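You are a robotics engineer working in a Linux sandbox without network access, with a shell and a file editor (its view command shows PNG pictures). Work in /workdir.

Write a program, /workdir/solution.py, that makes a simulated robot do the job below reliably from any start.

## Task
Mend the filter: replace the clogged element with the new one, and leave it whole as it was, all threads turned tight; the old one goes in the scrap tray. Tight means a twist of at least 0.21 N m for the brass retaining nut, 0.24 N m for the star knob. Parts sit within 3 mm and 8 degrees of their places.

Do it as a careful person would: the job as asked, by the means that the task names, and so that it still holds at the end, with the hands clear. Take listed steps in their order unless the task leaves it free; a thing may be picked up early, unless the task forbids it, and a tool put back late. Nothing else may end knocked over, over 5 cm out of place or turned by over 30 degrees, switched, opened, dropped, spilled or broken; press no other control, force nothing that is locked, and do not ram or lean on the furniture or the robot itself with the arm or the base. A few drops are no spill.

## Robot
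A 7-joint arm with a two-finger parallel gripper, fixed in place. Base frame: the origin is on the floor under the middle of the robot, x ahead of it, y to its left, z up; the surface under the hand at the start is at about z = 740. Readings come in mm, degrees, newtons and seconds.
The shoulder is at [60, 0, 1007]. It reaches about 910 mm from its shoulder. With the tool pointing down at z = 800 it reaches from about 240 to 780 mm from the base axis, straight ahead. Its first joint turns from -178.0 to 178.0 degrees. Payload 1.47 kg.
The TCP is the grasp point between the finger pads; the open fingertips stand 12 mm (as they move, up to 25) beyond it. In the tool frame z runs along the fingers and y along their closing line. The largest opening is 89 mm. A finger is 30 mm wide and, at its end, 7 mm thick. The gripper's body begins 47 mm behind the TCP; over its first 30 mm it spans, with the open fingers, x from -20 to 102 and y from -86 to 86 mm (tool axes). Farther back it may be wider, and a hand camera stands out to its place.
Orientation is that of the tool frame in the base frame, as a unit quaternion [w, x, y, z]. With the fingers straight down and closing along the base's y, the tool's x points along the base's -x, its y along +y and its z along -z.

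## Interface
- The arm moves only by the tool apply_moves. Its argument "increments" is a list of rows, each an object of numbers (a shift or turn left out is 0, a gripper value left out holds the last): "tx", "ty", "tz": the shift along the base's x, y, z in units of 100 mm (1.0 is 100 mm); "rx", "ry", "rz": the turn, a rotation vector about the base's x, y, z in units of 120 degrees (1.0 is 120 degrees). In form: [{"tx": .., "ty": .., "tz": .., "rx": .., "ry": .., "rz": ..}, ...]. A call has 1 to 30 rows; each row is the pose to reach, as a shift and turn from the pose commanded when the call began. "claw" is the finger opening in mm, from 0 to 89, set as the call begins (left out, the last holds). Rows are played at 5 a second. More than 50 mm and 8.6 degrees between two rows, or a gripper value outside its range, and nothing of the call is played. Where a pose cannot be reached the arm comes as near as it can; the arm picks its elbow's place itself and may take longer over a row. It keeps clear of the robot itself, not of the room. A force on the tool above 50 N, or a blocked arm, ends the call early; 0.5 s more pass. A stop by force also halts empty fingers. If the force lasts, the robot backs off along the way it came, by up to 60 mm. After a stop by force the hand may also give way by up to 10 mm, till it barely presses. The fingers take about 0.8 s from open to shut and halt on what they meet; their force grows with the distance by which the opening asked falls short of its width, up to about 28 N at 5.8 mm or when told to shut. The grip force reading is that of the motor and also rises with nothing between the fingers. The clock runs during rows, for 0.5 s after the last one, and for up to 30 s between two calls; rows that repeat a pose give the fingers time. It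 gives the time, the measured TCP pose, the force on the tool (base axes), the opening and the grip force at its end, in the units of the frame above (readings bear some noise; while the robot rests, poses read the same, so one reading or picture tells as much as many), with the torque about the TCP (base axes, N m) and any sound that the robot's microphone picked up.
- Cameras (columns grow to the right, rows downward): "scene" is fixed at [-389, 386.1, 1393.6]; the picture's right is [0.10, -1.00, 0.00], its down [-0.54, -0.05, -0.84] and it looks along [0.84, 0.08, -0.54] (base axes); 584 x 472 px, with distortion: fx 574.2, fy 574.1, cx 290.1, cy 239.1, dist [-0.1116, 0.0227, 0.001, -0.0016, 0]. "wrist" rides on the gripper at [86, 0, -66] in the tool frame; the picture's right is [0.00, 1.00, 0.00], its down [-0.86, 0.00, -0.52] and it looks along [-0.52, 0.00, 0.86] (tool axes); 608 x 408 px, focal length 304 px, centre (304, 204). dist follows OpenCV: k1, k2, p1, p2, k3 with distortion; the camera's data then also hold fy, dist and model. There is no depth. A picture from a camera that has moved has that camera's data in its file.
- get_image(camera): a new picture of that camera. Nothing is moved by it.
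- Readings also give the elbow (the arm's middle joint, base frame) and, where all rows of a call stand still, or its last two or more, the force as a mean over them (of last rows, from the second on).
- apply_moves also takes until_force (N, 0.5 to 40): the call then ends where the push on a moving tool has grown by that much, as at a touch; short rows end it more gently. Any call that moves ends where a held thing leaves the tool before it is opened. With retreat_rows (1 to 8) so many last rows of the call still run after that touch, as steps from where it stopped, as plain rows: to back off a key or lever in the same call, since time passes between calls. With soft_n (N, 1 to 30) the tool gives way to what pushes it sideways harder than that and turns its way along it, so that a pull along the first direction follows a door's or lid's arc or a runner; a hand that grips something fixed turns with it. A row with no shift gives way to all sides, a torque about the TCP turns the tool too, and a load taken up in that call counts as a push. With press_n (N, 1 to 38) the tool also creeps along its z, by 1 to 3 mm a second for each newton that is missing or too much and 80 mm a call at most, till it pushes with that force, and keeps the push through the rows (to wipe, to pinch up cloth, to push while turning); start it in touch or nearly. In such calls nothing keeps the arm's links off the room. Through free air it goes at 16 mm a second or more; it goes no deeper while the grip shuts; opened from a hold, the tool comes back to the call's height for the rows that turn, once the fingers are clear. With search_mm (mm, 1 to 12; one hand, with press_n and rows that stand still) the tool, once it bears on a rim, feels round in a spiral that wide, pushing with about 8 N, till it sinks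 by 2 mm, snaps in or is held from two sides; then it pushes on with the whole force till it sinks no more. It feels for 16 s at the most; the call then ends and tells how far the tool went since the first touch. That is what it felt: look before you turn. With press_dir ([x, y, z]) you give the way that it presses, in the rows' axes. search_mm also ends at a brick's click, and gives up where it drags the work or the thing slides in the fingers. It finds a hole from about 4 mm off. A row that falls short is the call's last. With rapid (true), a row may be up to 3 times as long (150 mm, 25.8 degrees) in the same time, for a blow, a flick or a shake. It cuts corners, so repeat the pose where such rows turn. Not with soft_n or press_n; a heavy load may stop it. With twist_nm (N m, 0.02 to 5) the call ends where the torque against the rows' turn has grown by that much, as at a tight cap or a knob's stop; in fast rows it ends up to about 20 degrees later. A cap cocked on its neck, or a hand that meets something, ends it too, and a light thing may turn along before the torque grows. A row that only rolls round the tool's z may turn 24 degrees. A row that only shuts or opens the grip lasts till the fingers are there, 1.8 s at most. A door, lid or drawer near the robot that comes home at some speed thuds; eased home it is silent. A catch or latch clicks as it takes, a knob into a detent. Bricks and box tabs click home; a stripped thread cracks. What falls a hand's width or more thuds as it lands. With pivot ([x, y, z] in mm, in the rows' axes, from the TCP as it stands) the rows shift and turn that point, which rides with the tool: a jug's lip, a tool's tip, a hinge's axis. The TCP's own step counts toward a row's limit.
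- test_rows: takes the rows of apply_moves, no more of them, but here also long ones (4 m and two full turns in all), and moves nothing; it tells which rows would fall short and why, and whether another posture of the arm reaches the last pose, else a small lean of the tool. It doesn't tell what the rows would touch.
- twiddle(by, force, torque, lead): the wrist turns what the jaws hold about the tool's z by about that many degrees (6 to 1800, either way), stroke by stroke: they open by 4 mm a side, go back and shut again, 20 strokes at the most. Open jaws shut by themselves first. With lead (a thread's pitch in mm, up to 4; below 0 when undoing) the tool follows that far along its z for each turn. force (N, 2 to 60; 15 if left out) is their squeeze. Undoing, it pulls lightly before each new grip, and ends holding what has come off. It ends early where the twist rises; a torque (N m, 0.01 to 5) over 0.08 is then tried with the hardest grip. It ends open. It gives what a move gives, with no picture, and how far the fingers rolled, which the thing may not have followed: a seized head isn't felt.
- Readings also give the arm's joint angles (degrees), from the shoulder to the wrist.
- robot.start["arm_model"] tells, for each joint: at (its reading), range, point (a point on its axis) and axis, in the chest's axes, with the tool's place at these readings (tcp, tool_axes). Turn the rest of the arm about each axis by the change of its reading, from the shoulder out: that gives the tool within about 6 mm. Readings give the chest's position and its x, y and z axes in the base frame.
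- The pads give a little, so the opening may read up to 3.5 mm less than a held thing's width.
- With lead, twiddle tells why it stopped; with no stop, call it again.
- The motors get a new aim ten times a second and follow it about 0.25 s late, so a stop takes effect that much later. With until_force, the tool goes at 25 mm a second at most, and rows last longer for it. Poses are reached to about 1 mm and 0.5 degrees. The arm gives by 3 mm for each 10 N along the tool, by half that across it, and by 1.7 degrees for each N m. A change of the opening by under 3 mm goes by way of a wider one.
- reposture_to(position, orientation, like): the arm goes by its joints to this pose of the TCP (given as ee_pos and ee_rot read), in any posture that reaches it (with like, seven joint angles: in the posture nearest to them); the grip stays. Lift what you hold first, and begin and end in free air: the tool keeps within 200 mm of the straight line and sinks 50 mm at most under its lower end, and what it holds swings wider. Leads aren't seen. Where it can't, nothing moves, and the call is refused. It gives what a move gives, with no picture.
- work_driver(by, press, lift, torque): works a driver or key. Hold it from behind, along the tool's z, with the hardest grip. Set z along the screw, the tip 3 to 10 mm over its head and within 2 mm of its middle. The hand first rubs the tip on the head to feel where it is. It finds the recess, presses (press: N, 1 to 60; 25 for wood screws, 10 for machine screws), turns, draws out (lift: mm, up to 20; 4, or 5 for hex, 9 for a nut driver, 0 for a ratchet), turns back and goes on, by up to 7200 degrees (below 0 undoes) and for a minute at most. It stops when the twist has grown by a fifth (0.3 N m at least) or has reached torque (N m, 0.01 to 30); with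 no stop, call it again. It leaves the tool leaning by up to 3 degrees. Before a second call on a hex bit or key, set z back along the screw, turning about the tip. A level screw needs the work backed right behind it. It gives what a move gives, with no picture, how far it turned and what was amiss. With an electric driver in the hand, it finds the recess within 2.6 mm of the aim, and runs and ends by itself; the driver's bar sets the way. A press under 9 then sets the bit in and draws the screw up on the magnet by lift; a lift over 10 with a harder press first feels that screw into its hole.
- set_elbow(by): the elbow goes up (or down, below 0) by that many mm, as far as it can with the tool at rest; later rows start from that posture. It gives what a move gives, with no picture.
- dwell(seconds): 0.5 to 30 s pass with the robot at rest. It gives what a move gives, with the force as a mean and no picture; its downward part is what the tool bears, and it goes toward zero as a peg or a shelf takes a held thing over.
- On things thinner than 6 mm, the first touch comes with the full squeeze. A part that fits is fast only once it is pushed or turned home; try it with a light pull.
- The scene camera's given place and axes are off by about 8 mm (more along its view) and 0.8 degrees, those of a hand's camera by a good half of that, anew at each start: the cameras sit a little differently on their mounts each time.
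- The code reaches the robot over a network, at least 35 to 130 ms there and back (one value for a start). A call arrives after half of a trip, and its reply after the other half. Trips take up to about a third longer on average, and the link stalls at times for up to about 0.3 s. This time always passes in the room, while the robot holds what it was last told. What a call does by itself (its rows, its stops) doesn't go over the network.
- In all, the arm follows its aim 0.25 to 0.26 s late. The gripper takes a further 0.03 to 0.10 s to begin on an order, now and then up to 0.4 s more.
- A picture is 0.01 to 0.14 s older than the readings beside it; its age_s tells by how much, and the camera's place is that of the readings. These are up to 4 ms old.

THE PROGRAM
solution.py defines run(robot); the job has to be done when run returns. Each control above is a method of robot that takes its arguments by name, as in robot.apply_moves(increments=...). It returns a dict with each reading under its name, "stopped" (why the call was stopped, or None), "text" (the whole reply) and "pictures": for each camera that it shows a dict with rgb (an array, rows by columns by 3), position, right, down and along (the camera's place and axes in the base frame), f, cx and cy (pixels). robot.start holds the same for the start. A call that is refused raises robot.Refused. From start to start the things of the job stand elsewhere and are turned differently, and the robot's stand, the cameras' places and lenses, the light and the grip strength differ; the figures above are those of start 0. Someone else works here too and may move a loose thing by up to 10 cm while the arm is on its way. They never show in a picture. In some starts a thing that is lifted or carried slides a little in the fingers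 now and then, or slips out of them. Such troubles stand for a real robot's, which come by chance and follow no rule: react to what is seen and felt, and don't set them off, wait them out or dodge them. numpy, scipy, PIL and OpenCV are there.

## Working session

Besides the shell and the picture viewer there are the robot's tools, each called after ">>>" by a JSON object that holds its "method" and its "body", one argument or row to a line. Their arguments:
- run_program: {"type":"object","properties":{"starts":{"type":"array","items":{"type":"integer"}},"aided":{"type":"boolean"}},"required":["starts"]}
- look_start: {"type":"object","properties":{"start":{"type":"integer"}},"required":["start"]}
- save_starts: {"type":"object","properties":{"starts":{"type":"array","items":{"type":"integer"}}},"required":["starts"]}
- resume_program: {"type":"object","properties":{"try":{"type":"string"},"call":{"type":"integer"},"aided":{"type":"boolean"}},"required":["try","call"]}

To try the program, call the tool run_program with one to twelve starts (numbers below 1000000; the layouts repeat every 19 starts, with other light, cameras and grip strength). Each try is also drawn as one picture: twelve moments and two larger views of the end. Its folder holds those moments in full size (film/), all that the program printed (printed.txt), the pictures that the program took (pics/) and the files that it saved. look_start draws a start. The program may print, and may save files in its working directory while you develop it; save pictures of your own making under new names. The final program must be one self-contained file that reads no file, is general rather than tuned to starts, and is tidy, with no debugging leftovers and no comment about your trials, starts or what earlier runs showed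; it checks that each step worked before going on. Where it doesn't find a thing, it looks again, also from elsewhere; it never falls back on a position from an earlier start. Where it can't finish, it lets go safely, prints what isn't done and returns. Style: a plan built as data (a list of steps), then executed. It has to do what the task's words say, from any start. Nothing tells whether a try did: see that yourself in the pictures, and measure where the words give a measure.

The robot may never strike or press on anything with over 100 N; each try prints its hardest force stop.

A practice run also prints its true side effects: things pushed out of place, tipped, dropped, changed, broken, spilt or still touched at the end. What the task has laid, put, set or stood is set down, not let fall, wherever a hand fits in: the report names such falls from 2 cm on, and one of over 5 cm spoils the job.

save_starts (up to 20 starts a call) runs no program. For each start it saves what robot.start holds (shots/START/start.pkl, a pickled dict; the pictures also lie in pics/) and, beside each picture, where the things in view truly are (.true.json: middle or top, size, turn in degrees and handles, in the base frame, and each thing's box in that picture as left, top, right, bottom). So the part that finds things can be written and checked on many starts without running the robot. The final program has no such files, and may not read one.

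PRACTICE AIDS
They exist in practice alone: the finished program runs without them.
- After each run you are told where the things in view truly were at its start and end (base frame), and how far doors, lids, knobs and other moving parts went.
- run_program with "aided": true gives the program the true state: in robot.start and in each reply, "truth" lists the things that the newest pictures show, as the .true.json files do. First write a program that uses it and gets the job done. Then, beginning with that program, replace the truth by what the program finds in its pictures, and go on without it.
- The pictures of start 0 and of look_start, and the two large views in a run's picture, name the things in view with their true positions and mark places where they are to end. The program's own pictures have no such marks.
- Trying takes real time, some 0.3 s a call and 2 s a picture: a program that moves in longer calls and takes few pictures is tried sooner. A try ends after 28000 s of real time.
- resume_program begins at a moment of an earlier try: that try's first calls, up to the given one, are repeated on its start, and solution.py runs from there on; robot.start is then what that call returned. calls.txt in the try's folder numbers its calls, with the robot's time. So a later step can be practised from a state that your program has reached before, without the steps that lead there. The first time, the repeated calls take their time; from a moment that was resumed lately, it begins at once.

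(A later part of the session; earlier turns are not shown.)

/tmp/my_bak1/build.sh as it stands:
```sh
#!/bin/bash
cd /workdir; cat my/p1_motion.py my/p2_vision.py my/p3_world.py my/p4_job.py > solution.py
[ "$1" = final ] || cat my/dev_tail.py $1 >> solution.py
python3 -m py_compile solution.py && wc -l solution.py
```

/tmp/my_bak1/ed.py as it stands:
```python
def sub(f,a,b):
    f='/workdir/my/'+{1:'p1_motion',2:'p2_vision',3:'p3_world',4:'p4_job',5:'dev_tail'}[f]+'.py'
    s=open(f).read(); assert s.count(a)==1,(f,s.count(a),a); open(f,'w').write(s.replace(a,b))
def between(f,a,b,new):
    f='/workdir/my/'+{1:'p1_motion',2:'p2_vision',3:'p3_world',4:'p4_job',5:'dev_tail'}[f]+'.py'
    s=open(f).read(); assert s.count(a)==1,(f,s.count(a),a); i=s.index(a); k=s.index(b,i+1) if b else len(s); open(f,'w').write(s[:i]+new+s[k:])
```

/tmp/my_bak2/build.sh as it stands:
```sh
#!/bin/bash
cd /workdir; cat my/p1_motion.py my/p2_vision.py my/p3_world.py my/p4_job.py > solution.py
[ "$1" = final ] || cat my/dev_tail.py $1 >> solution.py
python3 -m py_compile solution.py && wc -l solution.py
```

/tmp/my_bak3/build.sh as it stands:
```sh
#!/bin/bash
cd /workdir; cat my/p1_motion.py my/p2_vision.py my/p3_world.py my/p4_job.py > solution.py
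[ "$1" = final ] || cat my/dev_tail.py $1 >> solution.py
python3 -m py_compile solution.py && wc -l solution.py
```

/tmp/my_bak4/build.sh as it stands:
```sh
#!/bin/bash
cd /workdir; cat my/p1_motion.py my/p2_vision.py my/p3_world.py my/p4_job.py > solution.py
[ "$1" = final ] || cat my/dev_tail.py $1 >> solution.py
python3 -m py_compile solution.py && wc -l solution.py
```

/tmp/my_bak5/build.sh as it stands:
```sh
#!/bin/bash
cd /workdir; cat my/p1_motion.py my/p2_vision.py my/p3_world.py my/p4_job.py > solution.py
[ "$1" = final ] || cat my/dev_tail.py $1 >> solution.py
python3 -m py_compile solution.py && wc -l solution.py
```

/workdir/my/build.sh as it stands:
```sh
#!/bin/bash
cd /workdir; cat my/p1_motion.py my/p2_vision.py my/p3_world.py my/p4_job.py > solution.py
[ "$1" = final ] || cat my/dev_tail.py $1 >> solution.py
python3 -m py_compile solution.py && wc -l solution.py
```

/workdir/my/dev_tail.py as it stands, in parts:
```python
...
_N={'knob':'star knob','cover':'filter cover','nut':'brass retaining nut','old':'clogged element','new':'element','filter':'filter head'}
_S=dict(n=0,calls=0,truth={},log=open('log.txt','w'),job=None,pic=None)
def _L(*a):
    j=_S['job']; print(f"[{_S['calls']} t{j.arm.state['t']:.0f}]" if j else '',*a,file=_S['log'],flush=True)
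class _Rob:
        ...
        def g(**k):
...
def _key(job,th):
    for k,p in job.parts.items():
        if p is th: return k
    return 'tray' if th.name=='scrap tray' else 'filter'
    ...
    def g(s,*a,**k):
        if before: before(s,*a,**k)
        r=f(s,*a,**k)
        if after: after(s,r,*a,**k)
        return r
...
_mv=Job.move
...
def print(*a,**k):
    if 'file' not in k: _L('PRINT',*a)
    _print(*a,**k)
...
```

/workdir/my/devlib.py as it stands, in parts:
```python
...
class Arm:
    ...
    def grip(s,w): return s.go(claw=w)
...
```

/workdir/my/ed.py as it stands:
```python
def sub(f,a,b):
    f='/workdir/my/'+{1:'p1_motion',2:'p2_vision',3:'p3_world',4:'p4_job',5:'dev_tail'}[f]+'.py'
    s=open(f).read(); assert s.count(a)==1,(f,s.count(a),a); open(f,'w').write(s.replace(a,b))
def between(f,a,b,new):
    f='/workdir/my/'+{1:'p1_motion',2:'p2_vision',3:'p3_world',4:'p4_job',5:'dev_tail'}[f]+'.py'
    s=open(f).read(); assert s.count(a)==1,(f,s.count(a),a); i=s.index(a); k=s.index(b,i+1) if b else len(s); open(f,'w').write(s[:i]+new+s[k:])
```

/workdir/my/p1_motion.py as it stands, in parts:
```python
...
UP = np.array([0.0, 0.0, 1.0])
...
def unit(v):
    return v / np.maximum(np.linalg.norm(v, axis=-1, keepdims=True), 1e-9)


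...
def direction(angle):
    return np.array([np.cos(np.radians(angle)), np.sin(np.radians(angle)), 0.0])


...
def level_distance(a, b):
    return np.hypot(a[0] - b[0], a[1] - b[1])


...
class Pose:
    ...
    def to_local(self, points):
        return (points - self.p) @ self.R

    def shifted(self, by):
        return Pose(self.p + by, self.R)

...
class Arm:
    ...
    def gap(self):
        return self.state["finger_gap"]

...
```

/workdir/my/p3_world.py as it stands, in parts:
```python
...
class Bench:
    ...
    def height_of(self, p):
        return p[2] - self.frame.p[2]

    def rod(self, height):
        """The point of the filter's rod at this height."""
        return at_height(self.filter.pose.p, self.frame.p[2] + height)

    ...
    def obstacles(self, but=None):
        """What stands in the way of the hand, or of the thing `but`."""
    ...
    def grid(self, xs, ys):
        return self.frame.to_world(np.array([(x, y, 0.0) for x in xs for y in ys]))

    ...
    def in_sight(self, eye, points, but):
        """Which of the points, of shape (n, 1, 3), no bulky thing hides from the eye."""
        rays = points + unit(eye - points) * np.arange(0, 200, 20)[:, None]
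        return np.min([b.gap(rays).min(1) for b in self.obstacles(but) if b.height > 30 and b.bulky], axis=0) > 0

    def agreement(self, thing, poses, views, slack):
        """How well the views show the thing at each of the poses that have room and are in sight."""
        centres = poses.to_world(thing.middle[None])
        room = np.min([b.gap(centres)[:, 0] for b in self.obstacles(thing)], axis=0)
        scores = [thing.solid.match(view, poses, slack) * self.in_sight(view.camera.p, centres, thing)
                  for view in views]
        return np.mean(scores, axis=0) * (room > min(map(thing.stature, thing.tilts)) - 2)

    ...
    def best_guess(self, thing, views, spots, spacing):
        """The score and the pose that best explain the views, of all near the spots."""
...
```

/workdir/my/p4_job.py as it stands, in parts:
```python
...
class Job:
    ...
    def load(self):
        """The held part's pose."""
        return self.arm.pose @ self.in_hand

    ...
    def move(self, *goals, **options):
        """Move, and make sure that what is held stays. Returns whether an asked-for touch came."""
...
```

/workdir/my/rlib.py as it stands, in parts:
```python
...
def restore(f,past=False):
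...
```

>>> {"method": "run_program", "body": {
  "starts": [3002,3003,3004,3005,3006,3007,3008,3009,3010,3011,3012,3013]
}}

```text
start 3002: the program ran to its end; ended at 894 s after 514 calls; force stops 0; side effects: none; picture: runs/037_start3002/film.png
truly, at the start (base frame, mm): element middle [252.0, 593.0, 786.0], turned -9.0 degrees; filter cover middle [240.0, 453.0, 835.0], turned -45.0 degrees; star knob middle [240.0, 453.0, 891.0], turned -45.0 degrees; scrap tray top [445.0, 382.0, 762.0], turned -45.0 degrees; filter head middle [240.0, 453.0, 829.0], turned -45.0 degrees; filter kit board middle [255.0, 467.0, 749.0], turned -45.0 degrees
truly, at the end (base frame, mm): filter cover middle [241.0, 452.0, 835.0], turned -46.0 degrees; star knob middle [240.0, 452.0, 891.0], turned 100.0 degrees; clogged element middle [446.0, 382.0, 790.0], turned -127.0 degrees; scrap tray top [445.0, 382.0, 762.0], turned -45.0 degrees; filter head middle [240.0, 452.0, 829.0], turned -45.0 degrees; filter kit board middle [255.0, 467.0, 749.0], turned -45.0 degrees; scrap tray middle [445.0, 382.0, 773.0], turned -45.0 degrees; filter leaflet middle [449.0, 749.0, 873.0], turned -33.0 degrees
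put the new element on: the new element slipped out of the fingers
The retaining nut is turned tight, to 0.45 N m.
The star knob is turned tight, to 0.54 N m.
The filter has its new element and both threads are tight.

start 3003: the program ran to its end; ended at 636 s after 314 calls; force stops 0; side effects: none; picture: runs/037_start3003/film.png
truly, at the start (base frame, mm): element middle [502.0, 439.0, 786.0], turned 24.0 degrees; filter cover middle [440.0, 200.0, 835.0], turned -90.0 degrees; star knob middle [440.0, 200.0, 891.0], turned -90.0 degrees; scrap tray top [535.0, 5.0, 762.0], turned -90.0 degrees; filter head middle [440.0, 200.0, 829.0], turned -90.0 degrees; filter kit board middle [460.0, 200.0, 749.0], turned -90.0 degrees; scrap tray middle [535.0, 5.0, 773.0], turned -90.0 degrees
truly, at the end (base frame, mm): element middle [502.0, 439.0, 786.0], turned 24.0 degrees; filter cover middle [439.0, 200.0, 835.0], turned -90.0 degrees; star knob middle [569.0, 275.0, 769.0], turned 28.0 degrees; scrap tray top [535.0, 5.0, 762.0], turned -90.0 degrees; scrap tray middle [535.0, 5.0, 773.0], turned -90.0 degrees; filter leaflet middle [814.0, 125.0, 873.0], turned -100.0 degrees; filter head middle [440.0, 200.0, 829.0], turned -90.0 degrees; filter kit board middle [460.0, 200.0, 749.0], turned -90.0 degrees
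lift the cover off: the cover slipped out of the fingers
lift the cover off: the cover is nowhere to be seen
lift the cover off: the cover is nowhere to be seen
lift the cover off: the cover is nowhere to be seen
lift the cover off: the cover is nowhere to be seen
lift the cover off: the cover is nowhere to be seen
lift the cover off: the cover is nowhere to be seen
lift the cover off: the cover is nowhere to be seen
lift the cover off: the cover is nowhere to be seen
lift the cover off: the cover is nowhere to be seen
Not done: lift the cover off; unscrew the retaining nut; put the clogged element in the scrap tray; put the new element on; put the retaining nut on; turn the retaining nut tight; put the cover on; put the star knob on; turn the star knob tight; check the result with the hand clear

start 3004: the program ran to its end; ended at 864 s after 492 calls; force stops 0; side effects: none; picture: runs/037_start3004/film.png
truly, at the start (base frame, mm): element middle [328.0, 691.0, 760.0], turned -44.0 degrees; filter cover middle [311.0, 382.0, 835.0], turned -45.0 degrees; star knob middle [311.0, 382.0, 891.0], turned -45.0 degrees; scrap tray top [516.0, 311.0, 762.0], turned -45.0 degrees; filter head middle [311.0, 382.0, 829.0], turned -45.0 degrees; filter kit board middle [325.0, 396.0, 749.0], turned -45.0 degrees; scrap tray middle [516.0, 311.0, 773.0], turned -45.0 degrees
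truly, at the end (base frame, mm): filter cover middle [311.0, 383.0, 835.0], turned -45.0 degrees; star knob middle [311.0, 382.0, 891.0], turned 104.0 degrees; clogged element middle [518.0, 311.0, 790.0], turned -146.0 degrees; scrap tray top [516.0, 311.0, 762.0], turned -45.0 degrees; filter head middle [311.0, 382.0, 829.0], turned -45.0 degrees; filter kit board middle [325.0, 396.0, 749.0], turned -45.0 degrees; scrap tray middle [516.0, 311.0, 773.0], turned -45.0 degrees; filter leaflet middle [561.0, 662.0, 873.0], turned -42.0 degrees
The retaining nut is turned tight, to 0.44 N m.
The star knob is turned tight, to 0.46 N m.
The filter has its new element and both threads are tight.

start 3005: the program ran to its end; ended at 851 s after 514 calls; force stops 0; side effects: none; picture: runs/037_start3005/film.png
truly, at the start (base frame, mm): element middle [631.0, 286.0, 768.0], turned 134.0 degrees; filter cover middle [440.0, 100.0, 835.0], turned -90.0 degrees; star knob middle [440.0, 100.0, 891.0], turned -90.0 degrees; scrap tray top [535.0, -95.0, 762.0], turned -90.0 degrees; filter head middle [440.0, 100.0, 829.0], turned -90.0 degrees; filter kit board middle [460.0, 100.0, 749.0], turned -90.0 degrees; scrap tray middle [535.0, -95.0, 773.0], turned -90.0 degrees
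truly, at the end (base frame, mm): filter cover middle [440.0, 100.0, 835.0], turned 86.0 degrees; star knob middle [440.0, 100.0, 891.0], turned 52.0 degrees; clogged element middle [535.0, -95.0, 790.0], turned 168.0 degrees; scrap tray top [535.0, -95.0, 762.0], turned -90.0 degrees; filter head middle [440.0, 100.0, 829.0], turned -90.0 degrees; filter kit board middle [460.0, 100.0, 749.0], turned -90.0 degrees; scrap tray middle [535.0, -95.0, 773.0], turned -90.0 degrees; filter leaflet middle [786.0, 3.0, 873.0], turned -78.0 degrees
The retaining nut is turned tight, to 0.45 N m.
put the cover on: the cover slipped out of the fingers
The star knob is turned tight, to 0.63 N m.
The filter has its new element and both threads are tight.

start 3006: the program ran to its end; ended at 743 s after 445 calls; force stops 0; side effects: none; picture: runs/037_start3006/film.png
truly, at the start (base frame, mm): element middle [537.0, 148.0, 786.0], turned -90.0 degrees; filter cover middle [440.0, 100.0, 835.0], turned -90.0 degrees; star knob middle [440.0, 100.0, 891.0], turned -90.0 degrees; scrap tray top [535.0, -95.0, 762.0], turned -90.0 degrees; scrap tray middle [535.0, -95.0, 773.0], turned -90.0 degrees
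truly, at the end (base frame, mm): filter cover middle [440.0, 100.0, 835.0], turned -90.0 degrees; star knob middle [440.0, 100.0, 891.0], turned 55.0 degrees; clogged element middle [536.0, -96.0, 790.0], turned 168.0 degrees; scrap tray top [535.0, -95.0, 762.0], turned -90.0 degrees; filter head middle [440.0, 100.0, 829.0], turned -90.0 degrees; filter kit board middle [460.0, 100.0, 749.0], turned -90.0 degrees; filter leaflet middle [768.0, 209.0, 873.0], turned -82.0 degrees; scrap tray middle [535.0, -95.0, 773.0], turned -90.0 degrees
The retaining nut is turned tight, to 0.47 N m.
The star knob is turned tight, to 0.50 N m.
The filter has its new element and both threads are tight.

start 3007: the program ran to its end; ended at 752 s after 454 calls; force stops 0; side effects: none; picture: runs/037_start3007/film.png
truly, at the start (base frame, mm): element middle [475.0, 264.0, 786.0], turned -49.0 degrees; filter cover middle [440.0, 100.0, 835.0], turned -90.0 degrees; star knob middle [440.0, 100.0, 891.0], turned -90.0 degrees; scrap tray top [535.0, -95.0, 762.0], turned -90.0 degrees; filter head middle [440.0, 100.0, 829.0], turned -90.0 degrees; filter kit board middle [460.0, 100.0, 749.0], turned -90.0 degrees
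truly, at the end (base frame, mm): filter cover middle [441.0, 100.0, 835.0], turned -90.0 degrees; star knob middle [440.0, 100.0, 891.0], turned 52.0 degrees; clogged element middle [536.0, -96.0, 790.0], turned 160.0 degrees; scrap tray top [535.0, -95.0, 762.0], turned -90.0 degrees; filter head middle [440.0, 100.0, 829.0], turned -90.0 degrees; filter leaflet middle [740.0, 103.0, 873.0], turned -88.0 degrees; filter kit board middle [460.0, 100.0, 749.0], turned -90.0 degrees; scrap tray middle [535.0, -95.0, 773.0], turned -90.0 degrees
The retaining nut is turned tight, to 0.43 N m.
The star knob is turned tight, to 0.49 N m.
The filter has its new element and both threads are tight.

start 3008: the program ran to its end; ended at 738 s after 446 calls; force stops 0; side effects: none; picture: runs/037_start3008/film.png
truly, at the start (base frame, mm): element middle [279.0, 569.0, 786.0], turned -94.0 degrees; filter cover middle [240.0, 453.0, 835.0], turned -45.0 degrees; star knob middle [240.0, 453.0, 891.0], turned -45.0 degrees; scrap tray top [445.0, 382.0, 762.0], turned -45.0 degrees; scrap tray middle [445.0, 382.0, 773.0], turned -45.0 degrees
truly, at the end (base frame, mm): filter cover middle [241.0, 452.0, 835.0], turned -45.0 degrees; star knob middle [241.0, 453.0, 891.0], turned 108.0 degrees; clogged element middle [445.0, 382.0, 790.0], turned -136.0 degrees; scrap tray top [446.0, 382.0, 762.0], turned -45.0 degrees; filter head middle [241.0, 453.0, 829.0], turned -45.0 degrees; filter kit board middle [255.0, 467.0, 749.0], turned -45.0 degrees; filter leaflet middle [474.0, 716.0, 873.0], turned -26.0 degrees; scrap tray middle [446.0, 382.0, 773.0], turned -45.0 degrees
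The retaining nut is turned tight, to 0.41 N m.
The star knob is turned tight, to 0.46 N m.
The filter has its new element and both threads are tight.

start 3009: the program ran to its end; ended at 757 s after 465 calls; force stops 0; side effects: none; picture: runs/037_start3009/film.png
truly, at the start (base frame, mm): element middle [245.0, 780.0, 786.0], turned -178.0 degrees; filter cover middle [276.0, 559.0, 835.0], turned -45.0 degrees; star knob middle [276.0, 559.0, 891.0], turned -45.0 degrees; scrap tray top [481.0, 488.0, 762.0], turned -45.0 degrees
truly, at the end (base frame, mm): filter cover middle [276.0, 559.0, 835.0], turned -45.0 degrees; star knob middle [276.0, 558.0, 891.0], turned 105.0 degrees; clogged element middle [482.0, 489.0, 790.0], turned -131.0 degrees; scrap tray top [481.0, 488.0, 762.0], turned -45.0 degrees; filter head middle [276.0, 558.0, 829.0], turned -45.0 degrees; filter kit board middle [290.0, 573.0, 749.0], turned -45.0 degrees; filter leaflet middle [517.0, 805.0, 873.0], turned -42.0 degrees; scrap tray middle [481.0, 488.0, 773.0], turned -45.0 degrees
The retaining nut is turned tight, to 0.44 N m.
The star knob is turned tight, to 0.42 N m.
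The filter has its new element and both threads are tight.

start 3010: the program ran to its end; ended at 757 s after 448 calls; force stops 0; side effects: none; picture: runs/037_start3010/film.png
truly, at the start (base frame, mm): element middle [148.0, 589.0, 786.0], turned 123.0 degrees; filter cover middle [240.0, 523.0, 835.0], turned -45.0 degrees; star knob middle [240.0, 523.0, 891.0], turned -45.0 degrees; scrap tray top [445.0, 453.0, 762.0], turned -45.0 degrees
truly, at the end (base frame, mm): filter cover middle [239.0, 523.0, 835.0], turned -49.0 degrees; star knob middle [240.0, 523.0, 891.0], turned 108.0 degrees; clogged element middle [446.0, 454.0, 790.0], turned -131.0 degrees; scrap tray top [445.0, 452.0, 762.0], turned -45.0 degrees; filter head middle [240.0, 523.0, 829.0], turned -45.0 degrees; filter kit board middle [254.0, 537.0, 749.0], turned -45.0 degrees; filter leaflet middle [391.0, 835.0, 873.0], turned -57.0 degrees; scrap tray middle [445.0, 452.0, 773.0], turned -45.0 degrees
The retaining nut is turned tight, to 0.41 N m.
The star knob is turned tight, to 0.42 N m.
The filter has its new element and both threads are tight.

start 3011: the program ran to its end; ended at 797 s after 467 calls; force stops 0; side effects: none; picture: runs/037_start3011/film.png
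truly, at the start (base frame, mm): element middle [253.0, 735.0, 786.0], turned -61.0 degrees; filter cover middle [276.0, 488.0, 835.0], turned -45.0 degrees; star knob middle [276.0, 488.0, 891.0], turned -45.0 degrees; scrap tray top [481.0, 417.0, 762.0], turned -45.0 degrees; scrap tray middle [481.0, 417.0, 773.0], turned -45.0 degrees
truly, at the end (base frame, mm): filter cover middle [276.0, 488.0, 835.0], turned -45.0 degrees; star knob middle [276.0, 487.0, 891.0], turned 108.0 degrees; clogged element middle [482.0, 417.0, 790.0], turned -135.0 degrees; scrap tray top [481.0, 417.0, 762.0], turned -45.0 degrees; filter head middle [276.0, 487.0, 829.0], turned -45.0 degrees; filter kit board middle [290.0, 502.0, 749.0], turned -45.0 degrees; scrap tray middle [481.0, 417.0, 773.0], turned -45.0 degrees; filter leaflet middle [608.0, 704.0, 873.0], turned -43.0 degrees
The retaining nut is turned tight, to 0.40 N m.
The star knob is turned tight, to 0.40 N m.
The filter has its new element and both threads are tight.

start 3012: the program ran to its end; ended at 824 s after 483 calls; force stops 0; side effects: none; picture: runs/037_start3012/film.png
truly, at the start (base frame, mm): element middle [217.0, 804.0, 759.0], turned 131.0 degrees; filter cover middle [170.0, 523.0, 835.0], turned -45.0 degrees; star knob middle [170.0, 523.0, 891.0], turned -45.0 degrees; scrap tray top [375.0, 453.0, 762.0], turned -45.0 degrees; scrap tray middle [375.0, 453.0, 773.0], turned -45.0 degrees; filter head middle [170.0, 523.0, 829.0], turned -45.0 degrees; filter kit board middle [184.0, 537.0, 749.0], turned -45.0 degrees
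truly, at the end (base frame, mm): filter cover middle [170.0, 523.0, 835.0], turned -46.0 degrees; star knob middle [170.0, 522.0, 891.0], turned 103.0 degrees; clogged element middle [375.0, 453.0, 790.0], turned -125.0 degrees; scrap tray top [375.0, 452.0, 762.0], turned -45.0 degrees; filter head middle [170.0, 522.0, 829.0], turned -45.0 degrees; filter kit board middle [184.0, 537.0, 749.0], turned -45.0 degrees; scrap tray middle [375.0, 452.0, 773.0], turned -45.0 degrees; filter leaflet middle [439.0, 795.0, 873.0], turned -60.0 degrees
The retaining nut is turned tight, to 0.52 N m.
The star knob is turned tight, to 0.46 N m.
The filter has its new element and both threads are tight.

start 3013: the program ran to its end; ended at 765 s after 463 calls; force stops 0; side effects: none; picture: runs/037_start3013/film.png
truly, at the start (base frame, mm): element middle [95.0, 621.0, 786.0], turned -155.0 degrees; filter cover middle [205.0, 488.0, 835.0], turned -45.0 degrees; star knob middle [205.0, 488.0, 891.0], turned -45.0 degrees; scrap tray top [410.0, 417.0, 762.0], turned -45.0 degrees; filter head middle [205.0, 488.0, 829.0], turned -45.0 degrees; filter kit board middle [219.0, 502.0, 749.0], turned -45.0 degrees; scrap tray middle [410.0, 417.0, 773.0], turned -45.0 degrees
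truly, at the end (base frame, mm): filter cover middle [205.0, 485.0, 835.0], turned -46.0 degrees; star knob middle [205.0, 485.0, 891.0], turned 103.0 degrees; clogged element middle [410.0, 418.0, 790.0], turned -131.0 degrees; scrap tray top [410.0, 417.0, 762.0], turned -45.0 degrees; filter head middle [205.0, 485.0, 829.0], turned -46.0 degrees; filter kit board middle [219.0, 502.0, 749.0], turned -45.0 degrees; filter leaflet middle [499.0, 686.0, 873.0], turned -42.0 degrees; scrap tray middle [410.0, 417.0, 773.0], turned -45.0 degrees
put the clogged element in the scrap tray: the clogged element slipped out of the fingers
The retaining nut is turned tight, to 0.43 N m.
The star knob is turned tight, to 0.42 N m.
The filter has its new element and both threads are tight.
```

View /workdir/runs/037_start3003/film.png

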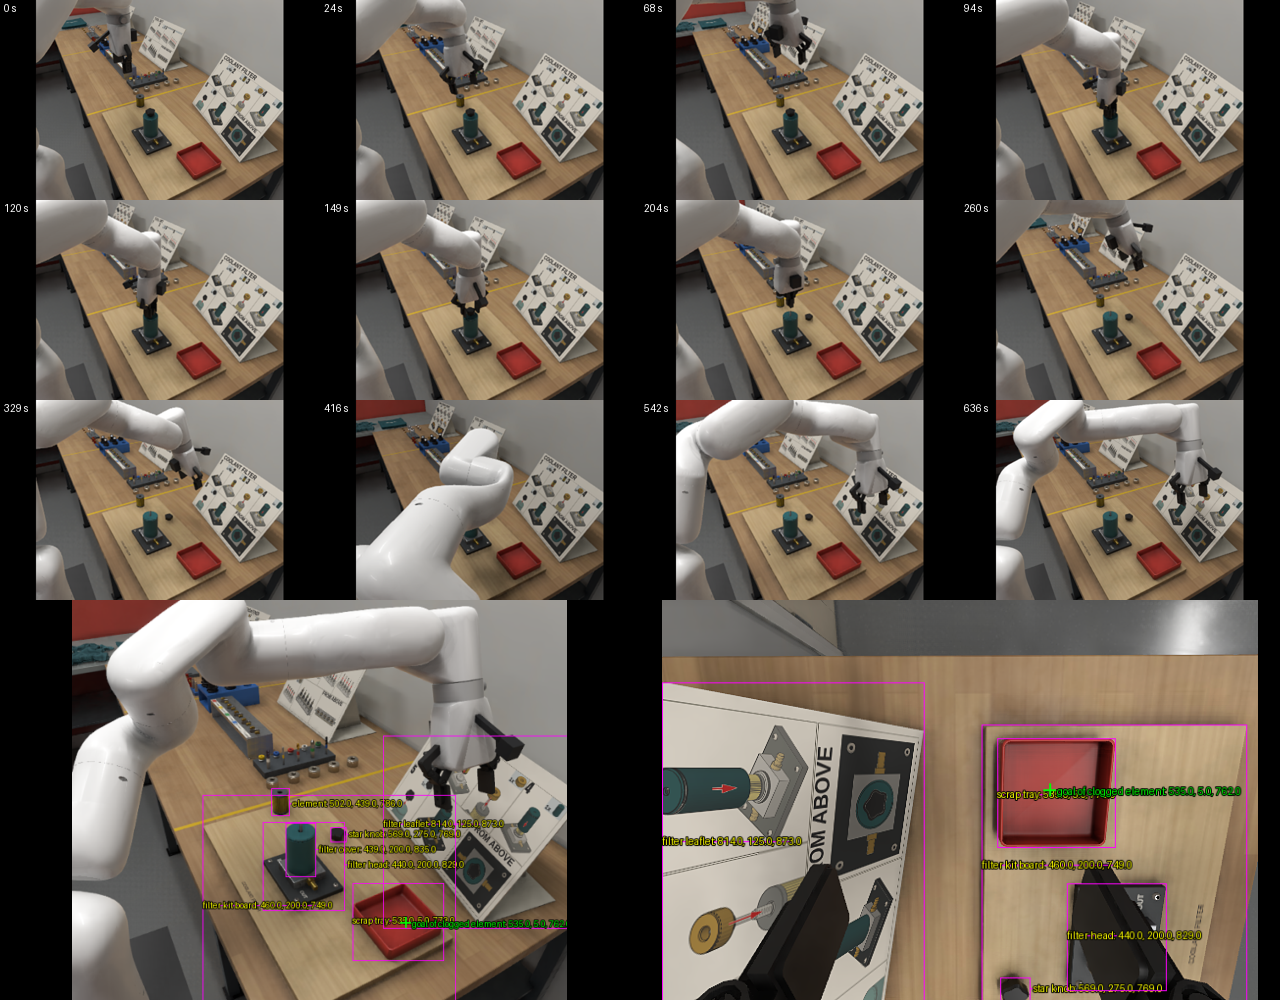

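```bash
cd /workdir; sed -n 100,150p runs/037_start3003/calls.txt | tr '\n' ';'; ls runs/037_start3003/pics | wc -l
```

```text
100 180.8 s apply_moves;101 180.8 s get_image;102 183.3 s apply_moves;103 185.0 s apply_moves;104 186.0 s apply_moves;105 187.9 s apply_moves;106 188.0 s get_image;107 193.2 s apply_moves;108 194.3 s apply_moves;109 194.4 s get_image;110 195.4 s apply_moves;111 198.2 s apply_moves;112 198.3 s get_image;113 200.1 s apply_moves;114 204.1 s apply_moves;115 205.3 s apply_moves;116 206.7 s apply_moves;117 208.7 s apply_moves;118 208.7 s get_image;119 214.0 s apply_moves;120 215.2 s apply_moves;121 215.2 s get_image;122 218.8 s apply_moves;123 218.9 s get_image;124 223.2 s apply_moves;125 223.3 s get_image;126 227.2 s apply_moves;127 227.2 s get_image;128 233.3 s apply_moves;129 233.4 s get_image;130 237.7 s apply_moves;131 237.7 s get_image;132 242.7 s apply_moves;133 242.7 s get_image;134 248.6 s apply_moves;135 250.3 s apply_moves;136 250.4 s get_image;137 252.5 s apply_moves;138 253.2 s apply_moves;139 255.2 s apply_moves;140 255.3 s get_image;141 260.4 s apply_moves;142 260.4 s get_image;143 264.3 s apply_moves;144 264.3 s get_image;145 268.7 s apply_moves;146 268.8 s get_image;147 272.7 s apply_moves;148 272.8 s get_image;149 278.9 s apply_moves;150 279.0 s get_image;212
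```

```bash
cd /workdir; cat > my/t44.py <<'E'
exec(open('my/rlib.py').read())
j,v,d=restore('runs/036_start2010/v007.pkl'); print(d['who']); p=j.parts['cover']; c=p.centre; p.pose=None; j.parts['knob'].pose=None
sp=11; spots=j.bench.grid(range(-350,371,sp),range(-180,361,sp)); s,q=j.bench.best_guess(p,[v],spots,sp); print('overview guess',round(s,2),j.bench.frame.to_local(q.p).round())
print('in sight',[bool(j.bench.in_sight(c+200*unit(direction(h)+UP*z),c[None,None],p)[0]) for h in (0,90,200) for z in (.5,1,2,5)])
E
python3 my/t44.py
cat > /tmp/e3.py <<'E'
exec(open('/workdir/my/ed.py').read())
between(3,'    def in_sight(self','    def agreement(','''    def in_sight(self, eye, centres, thing):
        """At which of these centres, of shape (n, 1, 3), nothing bulky hides a thing from the eye."""
        rays = centres + unit(eye - centres) * np.arange(thing.radius, 200, 20)[:, None]
        return np.min([b.gap(rays).min(1) for b in self.obstacles(thing) if b.height > 30 and b.bulky], axis=0) > 0

''')
E
python3 /tmp/e3.py; python3 my/t44.py; cat my/x_drop.py; cat my/x_drop2.py
```

```text
views/look
overview guess 0.81 [ 1.  0. 32.]
in sight [False, False, False, False, False, False, False, False, False, False, False, False]
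views/look
overview guess 0.81 [ 1.  0. 32.]
in sight [True, True, True, True, True, True, True, True, True, True, True, True]

# ---- practice only: drop parts on purpose
_R=np.random.default_rng(); _D=dict(drop=False)
def _tr(j,p): j.robot.get_image(camera='wrist'); t=_S['truth'].get(_N[_key(j,p)]); return t and (t['centre'],t['tilt'])
_wrap(Job,'release',lambda j,r,q:_L('RELEASE',_D['pre'],_tr(j,_D['p'])),lambda j,q:_D.update(p=j.held,pre=_tr(j,j.held)))
def _stress(j,name):
    p=j.parts[name]
    j.bring_over_rod(p)
    t=_S['truth'].get(_N[name]); _L('OVER ROD',name,t and t['tilt'])
    if not _D['drop']:
        j.set_down(j.bench.free_spots(p)); return
    _D['drop']=False
    spots=j.bench.free_spots(p); spot=spots[_R.integers(min(6,len(spots)))]; a=j.arm.aim
    s=_R.uniform(.3,.9); g=tool_pose(a.p+s*at_height(spot-a.p,0)-UP*0,outward(spot)); j.travel(g)
    j.arm.move(g.shifted(unit(at_height(spot-a.p,0))*_R.uniform(5,40)),step=25,claw=float(p.width+12)); j.arm.grip(0); _L('DROPPED',name)
    j.move(settle=1)
def run(robot):
    np.set_printoptions(legacy='1.25',suppress=True)
    j=Job(_Rob(robot)); res=[]
    for st in PLAN[:6]: 
        if not carry_out(j,st): return
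    lost=set()
    for name in _ORDER:
        if name in lost: continue
        _L('==== STEP stress',name); _D['drop']=True; t0=j.arm.state['t']; ok=_co(j,Step('stress '+name,_stress,(name,)),4); res.append((name,ok,round(j.arm.state['t']-t0)))
        if not ok: lost.add(name); j.give_up(); break
    _pk.dump(_S.get('trace'),open('trace.pkl','wb')); print(res)
_ORDER=['knob','nut','knob','cover','new','knob','nut']

# ---- practice only: drop parts on purpose
_R=np.random.default_rng(); _D=dict(drop=False)
def _tr(j,p): j.robot.get_image(camera='wrist'); t=_S['truth'].get(_N[_key(j,p)]); return t and (t['centre'],t['tilt'])
_wrap(Job,'release',lambda j,r,q:_L('RELEASE',_D['pre'],_tr(j,_D['p'])),lambda j,q:_D.update(p=j.held,pre=_tr(j,j.held)))
def _stress(j,name):
    p=j.parts[name]
    j.bring_over_rod(p)
    t=_S['truth'].get(_N[name]); _L('OVER ROD',name,t and t['tilt'])
    if not _D['drop']:
        j.set_down(j.bench.free_spots(p)); return
    _D['drop']=False
    spots=j.bench.free_spots(p); spot=spots[_R.integers(min(8,len(spots)))]; j.steep=bool(_R.integers(2))
    aims=[j.bench.tray.pose.p,j.bench.rod(0)]+[q.pose.p for q in j.parts.values() if q.pose is not None and q is not p]
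    to=unit(at_height(min(aims,key=lambda q:level_distance(q,spot)*_R.uniform(.6,1.4))-spot,0))
    g=tool_pose(spot+UP*(p.height+_R.uniform(70,130)),outward(spot),_R.uniform(-10,25)); j.travel(g)
    j.arm.move(g.shifted(to*_R.uniform(15,40)),step=40,claw=float(p.width+12)); j.arm.grip(0); _L('DROPPED',name,'steep',j.steep)
    j.move(settle=1)
def run(robot):
    np.set_printoptions(legacy='1.25',suppress=True)
    j=Job(_Rob(robot)); res=[]
    for st in PLAN[:6]: 
        if not carry_out(j,st): return
    lost=set()
    for name in _ORDER:
        if name in lost: continue
        _L('==== STEP stress',name); _D['drop']=True; t0=j.arm.state['t']; ok=_co(j,Step('stress '+name,_stress,(name,)),5); res.append((name,ok,round(j.arm.state['t']-t0)))
        if not ok: lost.add(name); j.give_up(); break
    _pk.dump(_S.get('trace'),open('trace.pkl','wb')); print(res)
_ORDER=['nut','knob','nut','new','nut','knob','cover','nut']
```

```bash
cd /workdir; cat > my/x_rod.py <<'E'

# ---- practice only: let parts go over the rod on purpose
_R=np.random.default_rng(); _DONE=set()
def _tr(j,p): j.robot.get_image(camera='wrist'); t=_S['truth'].get(_N[_key(j,p)]); return t and (j.bench.frame.to_local(np.array(t['centre'])).round(),t['tilt'])
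def _letgo(j,what):
    p=j.held; foot=j.bench.height_of(j.load.p); j.arm.grip(p.width+6); j.arm.move(settle=2); j.arm.grip(0); _L('LETGO',what,p.name,'foot',round(foot),'gap',j.arm.gap,_tr(j,p))
_mv2=Job.move
def _move2(j,*g,**k):
    f=_sys._getframe(1); who=f.f_code.co_name; p=j.held
    if who=='go': return _mv(j,*g,**k)
    if p and g and (who,p.name) not in _DONE:
        a=j.arm.aim
        if who=='take' and level_distance(a.p,j.bench.rod(0))<10 and g[0].p[2]>a.p[2]:
            _DONE.add((who,p.name)); s=_R.uniform(.3,1); _mv(j,a.shifted(s*(g[0].p-a.p)),**k); _letgo(j,who)
        elif who=='lower_onto_rod' and k.get('step')==3:
            _DONE.add((who,p.name)); s=_R.uniform(-.2,.6); _mv(j,a.shifted(s*(g[0].p-a.p)),**k); _letgo(j,who)
            _mv(j,settle=1)
    return _mv(j,*g,**k)
Job.move=_move2
E
my/build.sh my/x_rod.py
```

```text
1860 solution.py
```

>>> {"method": "run_program", "body": {
  "starts": [3003,3004,3006,3008,3009,3012,3013,3007],
  "aided": true
}}

```text
start 3003: the program ran to its end; ended at 1158 s after 710 calls; force stops 0; side effects: none; picture: runs/038_start3003/film.png
truly, at the start (base frame, mm): element middle [502.0, 439.0, 786.0], turned 24.0 degrees; filter cover middle [440.0, 200.0, 835.0], turned -90.0 degrees; star knob middle [440.0, 200.0, 891.0], turned -90.0 degrees; scrap tray top [535.0, 5.0, 762.0], turned -90.0 degrees; filter head middle [440.0, 200.0, 829.0], turned -90.0 degrees; filter kit board middle [460.0, 200.0, 749.0], turned -90.0 degrees; scrap tray middle [535.0, 5.0, 773.0], turned -90.0 degrees
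truly, at the end (base frame, mm): filter cover middle [435.0, 197.0, 835.0], turned -86.0 degrees; star knob middle [434.0, 196.0, 891.0], turned 72.0 degrees; clogged element middle [535.0, 4.0, 790.0], turned 176.0 degrees; scrap tray top [535.0, 5.0, 762.0], turned -90.0 degrees; filter head middle [434.0, 196.0, 829.0], turned -79.0 degrees; filter kit board middle [460.0, 200.0, 749.0], turned -90.0 degrees; scrap tray middle [535.0, 5.0, 773.0], turned -90.0 degrees; filter leaflet middle [814.0, 125.0, 873.0], turned -100.0 degrees
unscrew the star knob: the star knob does not come free
lift the cover off: the cover slipped out of the fingers
unscrew the retaining nut: the retaining nut slipped out of the fingers
put the clogged element in the scrap tray: the clogged element slipped out of the fingers
put the new element on: the new element slipped out of the fingers
put the new element on: the new element slipped out of the fingers
put the retaining nut on: the retaining nut slipped out of the fingers
put the retaining nut on: the retaining nut slipped out of the fingers
The retaining nut is turned tight, to 0.43 N m.
put the cover on: the cover slipped out of the fingers
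The star knob is turned tight, to 0.49 N m.
The filter has its new element and both threads are tight.
t 1157.9 calls 710 pics 130

start 3004: the program ran to its end; ended at 1282 s after 636 calls; force stops 0; side effects: none; picture: runs/038_start3004/film.png
truly, at the start (base frame, mm): element middle [328.0, 691.0, 760.0], turned -44.0 degrees; filter cover middle [311.0, 382.0, 835.0], turned -45.0 degrees; star knob middle [311.0, 382.0, 891.0], turned -45.0 degrees; scrap tray top [516.0, 311.0, 762.0], turned -45.0 degrees; filter head middle [311.0, 382.0, 829.0], turned -45.0 degrees; filter kit board middle [325.0, 396.0, 749.0], turned -45.0 degrees; scrap tray middle [516.0, 311.0, 773.0], turned -45.0 degrees
truly, at the end (base frame, mm): element middle [304.0, 373.0, 824.0], turned -156.0 degrees; filter cover middle [385.0, 492.0, 803.0], turned -124.0 degrees; brass retaining nut middle [181.0, 571.0, 766.0], turned 98.0 degrees; star knob middle [220.0, 503.0, 769.0], turned -67.0 degrees; clogged element middle [517.0, 311.0, 790.0], turned -147.0 degrees; scrap tray top [516.0, 311.0, 762.0], turned -45.0 degrees; scrap tray middle [516.0, 311.0, 773.0], turned -45.0 degrees; filter leaflet middle [561.0, 662.0, 873.0], turned -42.0 degrees; filter head middle [305.0, 373.0, 829.0], turned -37.0 degrees; filter kit board middle [325.0, 396.0, 749.0], turned -45.0 degrees
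unscrew the star knob: the star knob slipped out of the fingers
lift the cover off: the cover slipped out of the fingers
unscrew the retaining nut: the retaining nut slipped out of the fingers
put the clogged element in the scrap tray: the clogged element slipped out of the fingers
put the new element on: the new element slipped out of the fingers
put the new element on: the new element slipped out of the fingers
put the new element on: the new element is nowhere to be seen
put the new element on: the new element is nowhere to be seen
put the new element on: the new element is nowhere to be seen
put the new element on: the new element is nowhere to be seen
put the new element on: the new element is nowhere to be seen
put the new element on: the new element is nowhere to be seen
put the new element on: the new element is nowhere to be seen
put the new element on: the new element is nowhere to be seen
Not done: put the new element on; put the retaining nut on; turn the retaining nut tight; put the cover on; put the star knob on; turn the star knob tight; check the result with the hand clear
t 1282.0 calls 636 pics 177

start 3006: the program ran to its end; ended at 1149 s after 698 calls; force stops 0; side effects: none; picture: runs/038_start3006/film.png
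truly, at the start (base frame, mm): element middle [537.0, 148.0, 786.0], turned -90.0 degrees; filter cover middle [440.0, 100.0, 835.0], turned -90.0 degrees; star knob middle [440.0, 100.0, 891.0], turned -90.0 degrees; scrap tray top [535.0, -95.0, 762.0], turned -90.0 degrees; scrap tray middle [535.0, -95.0, 773.0], turned -90.0 degrees
truly, at the end (base frame, mm): filter cover middle [437.0, 98.0, 835.0], turned -75.0 degrees; star knob middle [436.0, 98.0, 891.0], turned -71.0 degrees; clogged element middle [536.0, -96.0, 790.0], turned 169.0 degrees; scrap tray top [535.0, -95.0, 762.0], turned -90.0 degrees; filter head middle [436.0, 98.0, 829.0], turned -75.0 degrees; filter kit board middle [460.0, 100.0, 749.0], turned -90.0 degrees; filter leaflet middle [768.0, 209.0, 873.0], turned -82.0 degrees; scrap tray middle [535.0, -95.0, 773.0], turned -90.0 degrees
unscrew the star knob: the star knob does not come free
lift the cover off: the cover slipped out of the fingers
unscrew the retaining nut: the retaining nut slipped out of the fingers
put the clogged element in the scrap tray: the clogged element slipped out of the fingers
put the new element on: the new element slipped out of the fingers
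put the new element on: the new element slipped out of the fingers
put the retaining nut on: the retaining nut slipped out of the fingers
The retaining nut is turned tight, to 0.41 N m.
put the cover on: the cover slipped out of the fingers
The star knob is turned tight, to 0.51 N m.
The filter has its new element and both threads are tight.
t 1148.6 calls 698 pics 124

start 3008: the program ran to its end; ended at 1266 s after 775 calls; force stops 0; side effects: none; picture: runs/038_start3008/film.png
truly, at the start (base frame, mm): element middle [279.0, 569.0, 786.0], turned -94.0 degrees; filter cover middle [240.0, 453.0, 835.0], turned -45.0 degrees; star knob middle [240.0, 453.0, 891.0], turned -45.0 degrees; scrap tray top [445.0, 382.0, 762.0], turned -45.0 degrees; scrap tray middle [445.0, 382.0, 773.0], turned -45.0 degrees
truly, at the end (base frame, mm): filter cover middle [243.0, 448.0, 835.0], turned -34.0 degrees; star knob middle [243.0, 448.0, 891.0], turned 24.0 degrees; clogged element middle [446.0, 383.0, 790.0], turned -137.0 degrees; scrap tray top [446.0, 382.0, 762.0], turned -45.0 degrees; filter head middle [243.0, 448.0, 829.0], turned -25.0 degrees; filter kit board middle [255.0, 467.0, 749.0], turned -45.0 degrees; filter leaflet middle [474.0, 716.0, 873.0], turned -26.0 degrees; scrap tray middle [446.0, 382.0, 773.0], turned -45.0 degrees
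unscrew the star knob: the star knob slipped out of the fingers
unscrew the star knob: the star knob slipped out of the fingers
lift the cover off: the cover slipped out of the fingers
unscrew the retaining nut: the retaining nut slipped out of the fingers
put the clogged element in the scrap tray: the clogged element slipped out of the fingers
put the new element on: the new element slipped out of the fingers
put the new element on: the new element slipped out of the fingers
put the retaining nut on: the retaining nut slipped out of the fingers
The retaining nut is turned tight, to 0.44 N m.
put the cover on: the cover slipped out of the fingers
put the star knob on: the star knob slipped out of the fingers
The star knob is turned tight, to 0.42 N m.
The filter has its new element and both threads are tight.
t 1266.1 calls 775 pics 151

start 3009: the program ran to its end; ended at 1170 s after 713 calls; force stops 0; side effects: none; picture: runs/038_start3009/film.png
truly, at the start (base frame, mm): element middle [245.0, 780.0, 786.0], turned -178.0 degrees; filter cover middle [276.0, 559.0, 835.0], turned -45.0 degrees; star knob middle [276.0, 559.0, 891.0], turned -45.0 degrees; scrap tray top [481.0, 488.0, 762.0], turned -45.0 degrees
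truly, at the end (base frame, mm): filter cover middle [276.0, 554.0, 835.0], turned -37.0 degrees; star knob middle [276.0, 554.0, 891.0], turned -31.0 degrees; clogged element middle [479.0, 488.0, 790.0], turned -133.0 degrees; scrap tray top [481.0, 488.0, 762.0], turned -45.0 degrees; filter head middle [276.0, 554.0, 829.0], turned -33.0 degrees; filter kit board middle [290.0, 572.0, 749.0], turned -45.0 degrees; filter leaflet middle [517.0, 805.0, 873.0], turned -42.0 degrees; scrap tray middle [481.0, 488.0, 773.0], turned -45.0 degrees
unscrew the star knob: the star knob slipped out of the fingers
lift the cover off: the cover slipped out of the fingers
unscrew the retaining nut: the retaining nut slipped out of the fingers
put the clogged element in the scrap tray: the clogged element slipped out of the fingers
put the new element on: the new element slipped out of the fingers
put the new element on: the new element slipped out of the fingers
put the retaining nut on: the retaining nut slipped out of the fingers
The retaining nut is turned tight, to 0.43 N m.
put the cover on: the cover slipped out of the fingers
The star knob is turned tight, to 0.45 N m.
The filter has its new element and both threads are tight.
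t 1169.6 calls 713 pics 131

start 3012: the program ran to its end; ended at 1240 s after 734 calls; force stops 0; side effects: none; picture: runs/038_start3012/film.png
truly, at the start (base frame, mm): element middle [217.0, 804.0, 759.0], turned 131.0 degrees; filter cover middle [170.0, 523.0, 835.0], turned -45.0 degrees; star knob middle [170.0, 523.0, 891.0], turned -45.0 degrees; scrap tray top [375.0, 453.0, 762.0], turned -45.0 degrees; scrap tray middle [375.0, 453.0, 773.0], turned -45.0 degrees; filter head middle [170.0, 523.0, 829.0], turned -45.0 degrees; filter kit board middle [184.0, 537.0, 749.0], turned -45.0 degrees
truly, at the end (base frame, mm): filter cover middle [173.0, 521.0, 835.0], turned -23.0 degrees; star knob middle [172.0, 520.0, 891.0], turned -22.0 degrees; clogged element middle [375.0, 452.0, 790.0], turned -127.0 degrees; scrap tray top [375.0, 453.0, 762.0], turned -45.0 degrees; filter head middle [172.0, 520.0, 829.0], turned -21.0 degrees; filter kit board middle [184.0, 537.0, 749.0], turned -45.0 degrees; scrap tray middle [375.0, 453.0, 773.0], turned -45.0 degrees; filter leaflet middle [439.0, 795.0, 873.0], turned -60.0 degrees
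unscrew the star knob: the star knob slipped out of the fingers
lift the cover off: the cover slipped out of the fingers
unscrew the retaining nut: the retaining nut slipped out of the fingers
put the clogged element in the scrap tray: the clogged element slipped out of the fingers
put the new element on: the new element slipped out of the fingers
put the new element on: the new element slipped out of the fingers
put the retaining nut on: the retaining nut slipped out of the fingers
The retaining nut is turned tight, to 0.42 N m.
put the cover on: the cover slipped out of the fingers
The star knob is turned tight, to 0.55 N m.
The filter has its new element and both threads are tight.
t 1239.7 calls 734 pics 132

start 3013: the program ran to its end; ended at 1154 s after 721 calls; force stops 0; side effects: none; picture: runs/038_start3013/film.png
truly, at the start (base frame, mm): element middle [95.0, 621.0, 786.0], turned -155.0 degrees; filter cover middle [205.0, 488.0, 835.0], turned -45.0 degrees; star knob middle [205.0, 488.0, 891.0], turned -45.0 degrees; scrap tray top [410.0, 417.0, 762.0], turned -45.0 degrees; filter head middle [205.0, 488.0, 829.0], turned -45.0 degrees; filter kit board middle [219.0, 502.0, 749.0], turned -45.0 degrees; scrap tray middle [410.0, 417.0, 773.0], turned -45.0 degrees
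truly, at the end (base frame, mm): filter cover middle [210.0, 484.0, 835.0], turned -22.0 degrees; star knob middle [209.0, 484.0, 891.0], turned 158.0 degrees; clogged element middle [412.0, 418.0, 790.0], turned -130.0 degrees; scrap tray top [410.0, 417.0, 762.0], turned -45.0 degrees; filter head middle [209.0, 484.0, 829.0], turned -17.0 degrees; filter kit board middle [219.0, 502.0, 749.0], turned -45.0 degrees; filter leaflet middle [499.0, 686.0, 873.0], turned -42.0 degrees; scrap tray middle [410.0, 417.0, 773.0], turned -45.0 degrees
unscrew the star knob: the star knob does not come free
lift the cover off: the cover slipped out of the fingers
unscrew the retaining nut: the retaining nut slipped out of the fingers
put the clogged element in the scrap tray: the clogged element slipped out of the fingers
put the new element on: the new element slipped out of the fingers
put the new element on: the new element slipped out of the fingers
put the retaining nut on: the retaining nut slipped out of the fingers
The retaining nut is turned tight, to 0.46 N m.
put the cover on: the cover slipped out of the fingers
The star knob is turned tight, to 0.53 N m.
The filter has its new element and both threads are tight.
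t 1153.5 calls 721 pics 124

start 3007: the program ran to its end; ended at 1177 s after 712 calls; force stops 0; side effects: none; picture: runs/038_start3007/film.png
truly, at the start (base frame, mm): element middle [475.0, 264.0, 786.0], turned -49.0 degrees; filter cover middle [440.0, 100.0, 835.0], turned -90.0 degrees; star knob middle [440.0, 100.0, 891.0], turned -90.0 degrees; scrap tray top [535.0, -95.0, 762.0], turned -90.0 degrees; filter head middle [440.0, 100.0, 829.0], turned -90.0 degrees; filter kit board middle [460.0, 100.0, 749.0], turned -90.0 degrees
truly, at the end (base frame, mm): filter cover middle [440.0, 95.0, 835.0], turned 114.0 degrees; star knob middle [439.0, 95.0, 891.0], turned -28.0 degrees; clogged element middle [536.0, -95.0, 790.0], turned -179.0 degrees; scrap tray top [535.0, -95.0, 762.0], turned -90.0 degrees; filter head middle [439.0, 95.0, 829.0], turned -65.0 degrees; filter leaflet middle [740.0, 103.0, 873.0], turned -88.0 degrees; filter kit board middle [460.0, 100.0, 749.0], turned -90.0 degrees; scrap tray middle [535.0, -95.0, 773.0], turned -90.0 degrees
unscrew the star knob: the star knob slipped out of the fingers
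lift the cover off: the cover slipped out of the fingers
unscrew the retaining nut: the retaining nut slipped out of the fingers
put the clogged element in the scrap tray: the clogged element slipped out of the fingers
put the new element on: the new element slipped out of the fingers
put the new element on: the new element slipped out of the fingers
put the retaining nut on: the retaining nut slipped out of the fingers
The retaining nut is turned tight, to 0.44 N m.
put the cover on: the cover slipped out of the fingers
The star knob is turned tight, to 0.49 N m.
The filter has its new element and both threads are tight.
t 1177.1 calls 712 pics 127
```

```bash
cd /workdir; cat > my/t45.py <<'E'
import pickle,glob,sys,numpy as np
for r in sys.argv[1:]:
    last=None; print(r)
    for f in sorted(glob.glob(f'runs/{r}/v*.pkl')):
        d=pickle.load(open(f,'rb')); t=d['truth'].get('filter head')
        if not t: continue
        now=np.r_[t['centre'][:2],t['yaw']]
        if last is not None and abs(now-last[0]).max()>1.5: print('  ',last[1],'->',f[-8:-4],d['call'],d['who'],d['held'],now-last[0])
        last=(now,(f[-8:-4],d['call'],d['who']))
E
python3 my/t45.py 038_start3003 038_start3004 038_start3006 038_start3007 038_start3008 038_start3009 038_start3012 038_start3013
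```

```text
038_start3003
   ('v021', 117, 'approach/look') -> v022 126 inspect knob [-1.  0.  2.]
   ('v041', 256, 'approach/look') -> v042 265 inspect nut [-1.  0.  3.]
   ('v066', 351, 'approach/look') -> v067 362 seek/look None [-3. -1.  0.]
   ('v093', 446, 'approach/look') -> v094 467 inspect nut [ 0. -1.  7.]
038_start3004
   ('v024', 122, 'approach/look') -> v025 137 inspect knob [0. 0. 4.]
   ('v044', 269, 'approach/look') -> v045 278 inspect nut [ 0. -1.  3.]
   ('v048', 289, 'approach/look') -> v049 300 seek/look None [-2. -3.  1.]
   ('v081', 408, 'approach/look') -> v082 419 seek/look None [-3. -4.  0.]
038_start3006
   ('v021', 117, 'approach/look') -> v022 132 inspect knob [-2.  0.  4.]
   ('v041', 264, 'approach/look') -> v042 279 inspect nut [-1. -1.  4.]
   ('v087', 441, 'approach/look') -> v088 456 inspect nut [-1. -1.  7.]
038_start3007
   ('v024', 122, 'approach/look') -> v025 148 inspect knob [ 0. -3. 13.]
   ('v044', 280, 'approach/look') -> v045 295 inspect nut [-1. -1.  7.]
   ('v090', 457, 'approach/look') -> v091 466 inspect nut [ 0. -1.  6.]
038_start3008
   ('v024', 121, 'approach/look') -> v025 133 seek/look None [ 0. -2.  3.]
   ('v052', 289, 'approach/look') -> v053 310 inspect nut [ 0. -1.  6.]
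   ('v098', 472, 'approach/look') -> v099 487 inspect nut [0. 0. 3.]
   ('v131', 658, 'approach/look') -> v132 667 inspect knob [ 3. -1.  8.]
038_start3009
   ('v022', 116, 'approach/look') -> v023 131 inspect knob [0. 1. 4.]
   ('v042', 263, 'approach/look') -> v043 278 inspect nut [0. 0. 4.]
   ('v073', 385, 'approach/look') -> v074 396 seek/look None [ 0. -2. -1.]
   ('v094', 461, 'approach/look') -> v095 470 inspect nut [ 0. -1.  5.]
038_start3012
   ('v022', 115, 'approach/look') -> v023 130 inspect knob [ 3. -2.  8.]
   ('v042', 261, 'approach/look') -> v043 288 inspect nut [ 0.  1. 12.]
   ('v095', 476, 'approach/look') -> v096 491 inspect nut [-1. -1.  4.]
038_start3013
   ('v021', 118, 'approach/look') -> v022 133 inspect knob [ 1. -1.  8.]
   ('v035', 184, 'approach/look') -> v036 251 seek/look None [ 0. -2. -1.]
   ('v041', 265, 'approach/look') -> v042 286 inspect nut [1. 0. 9.]
   ('v087', 448, 'approach/look') -> v088 475 inspect nut [ 2.  0. 11.]
```

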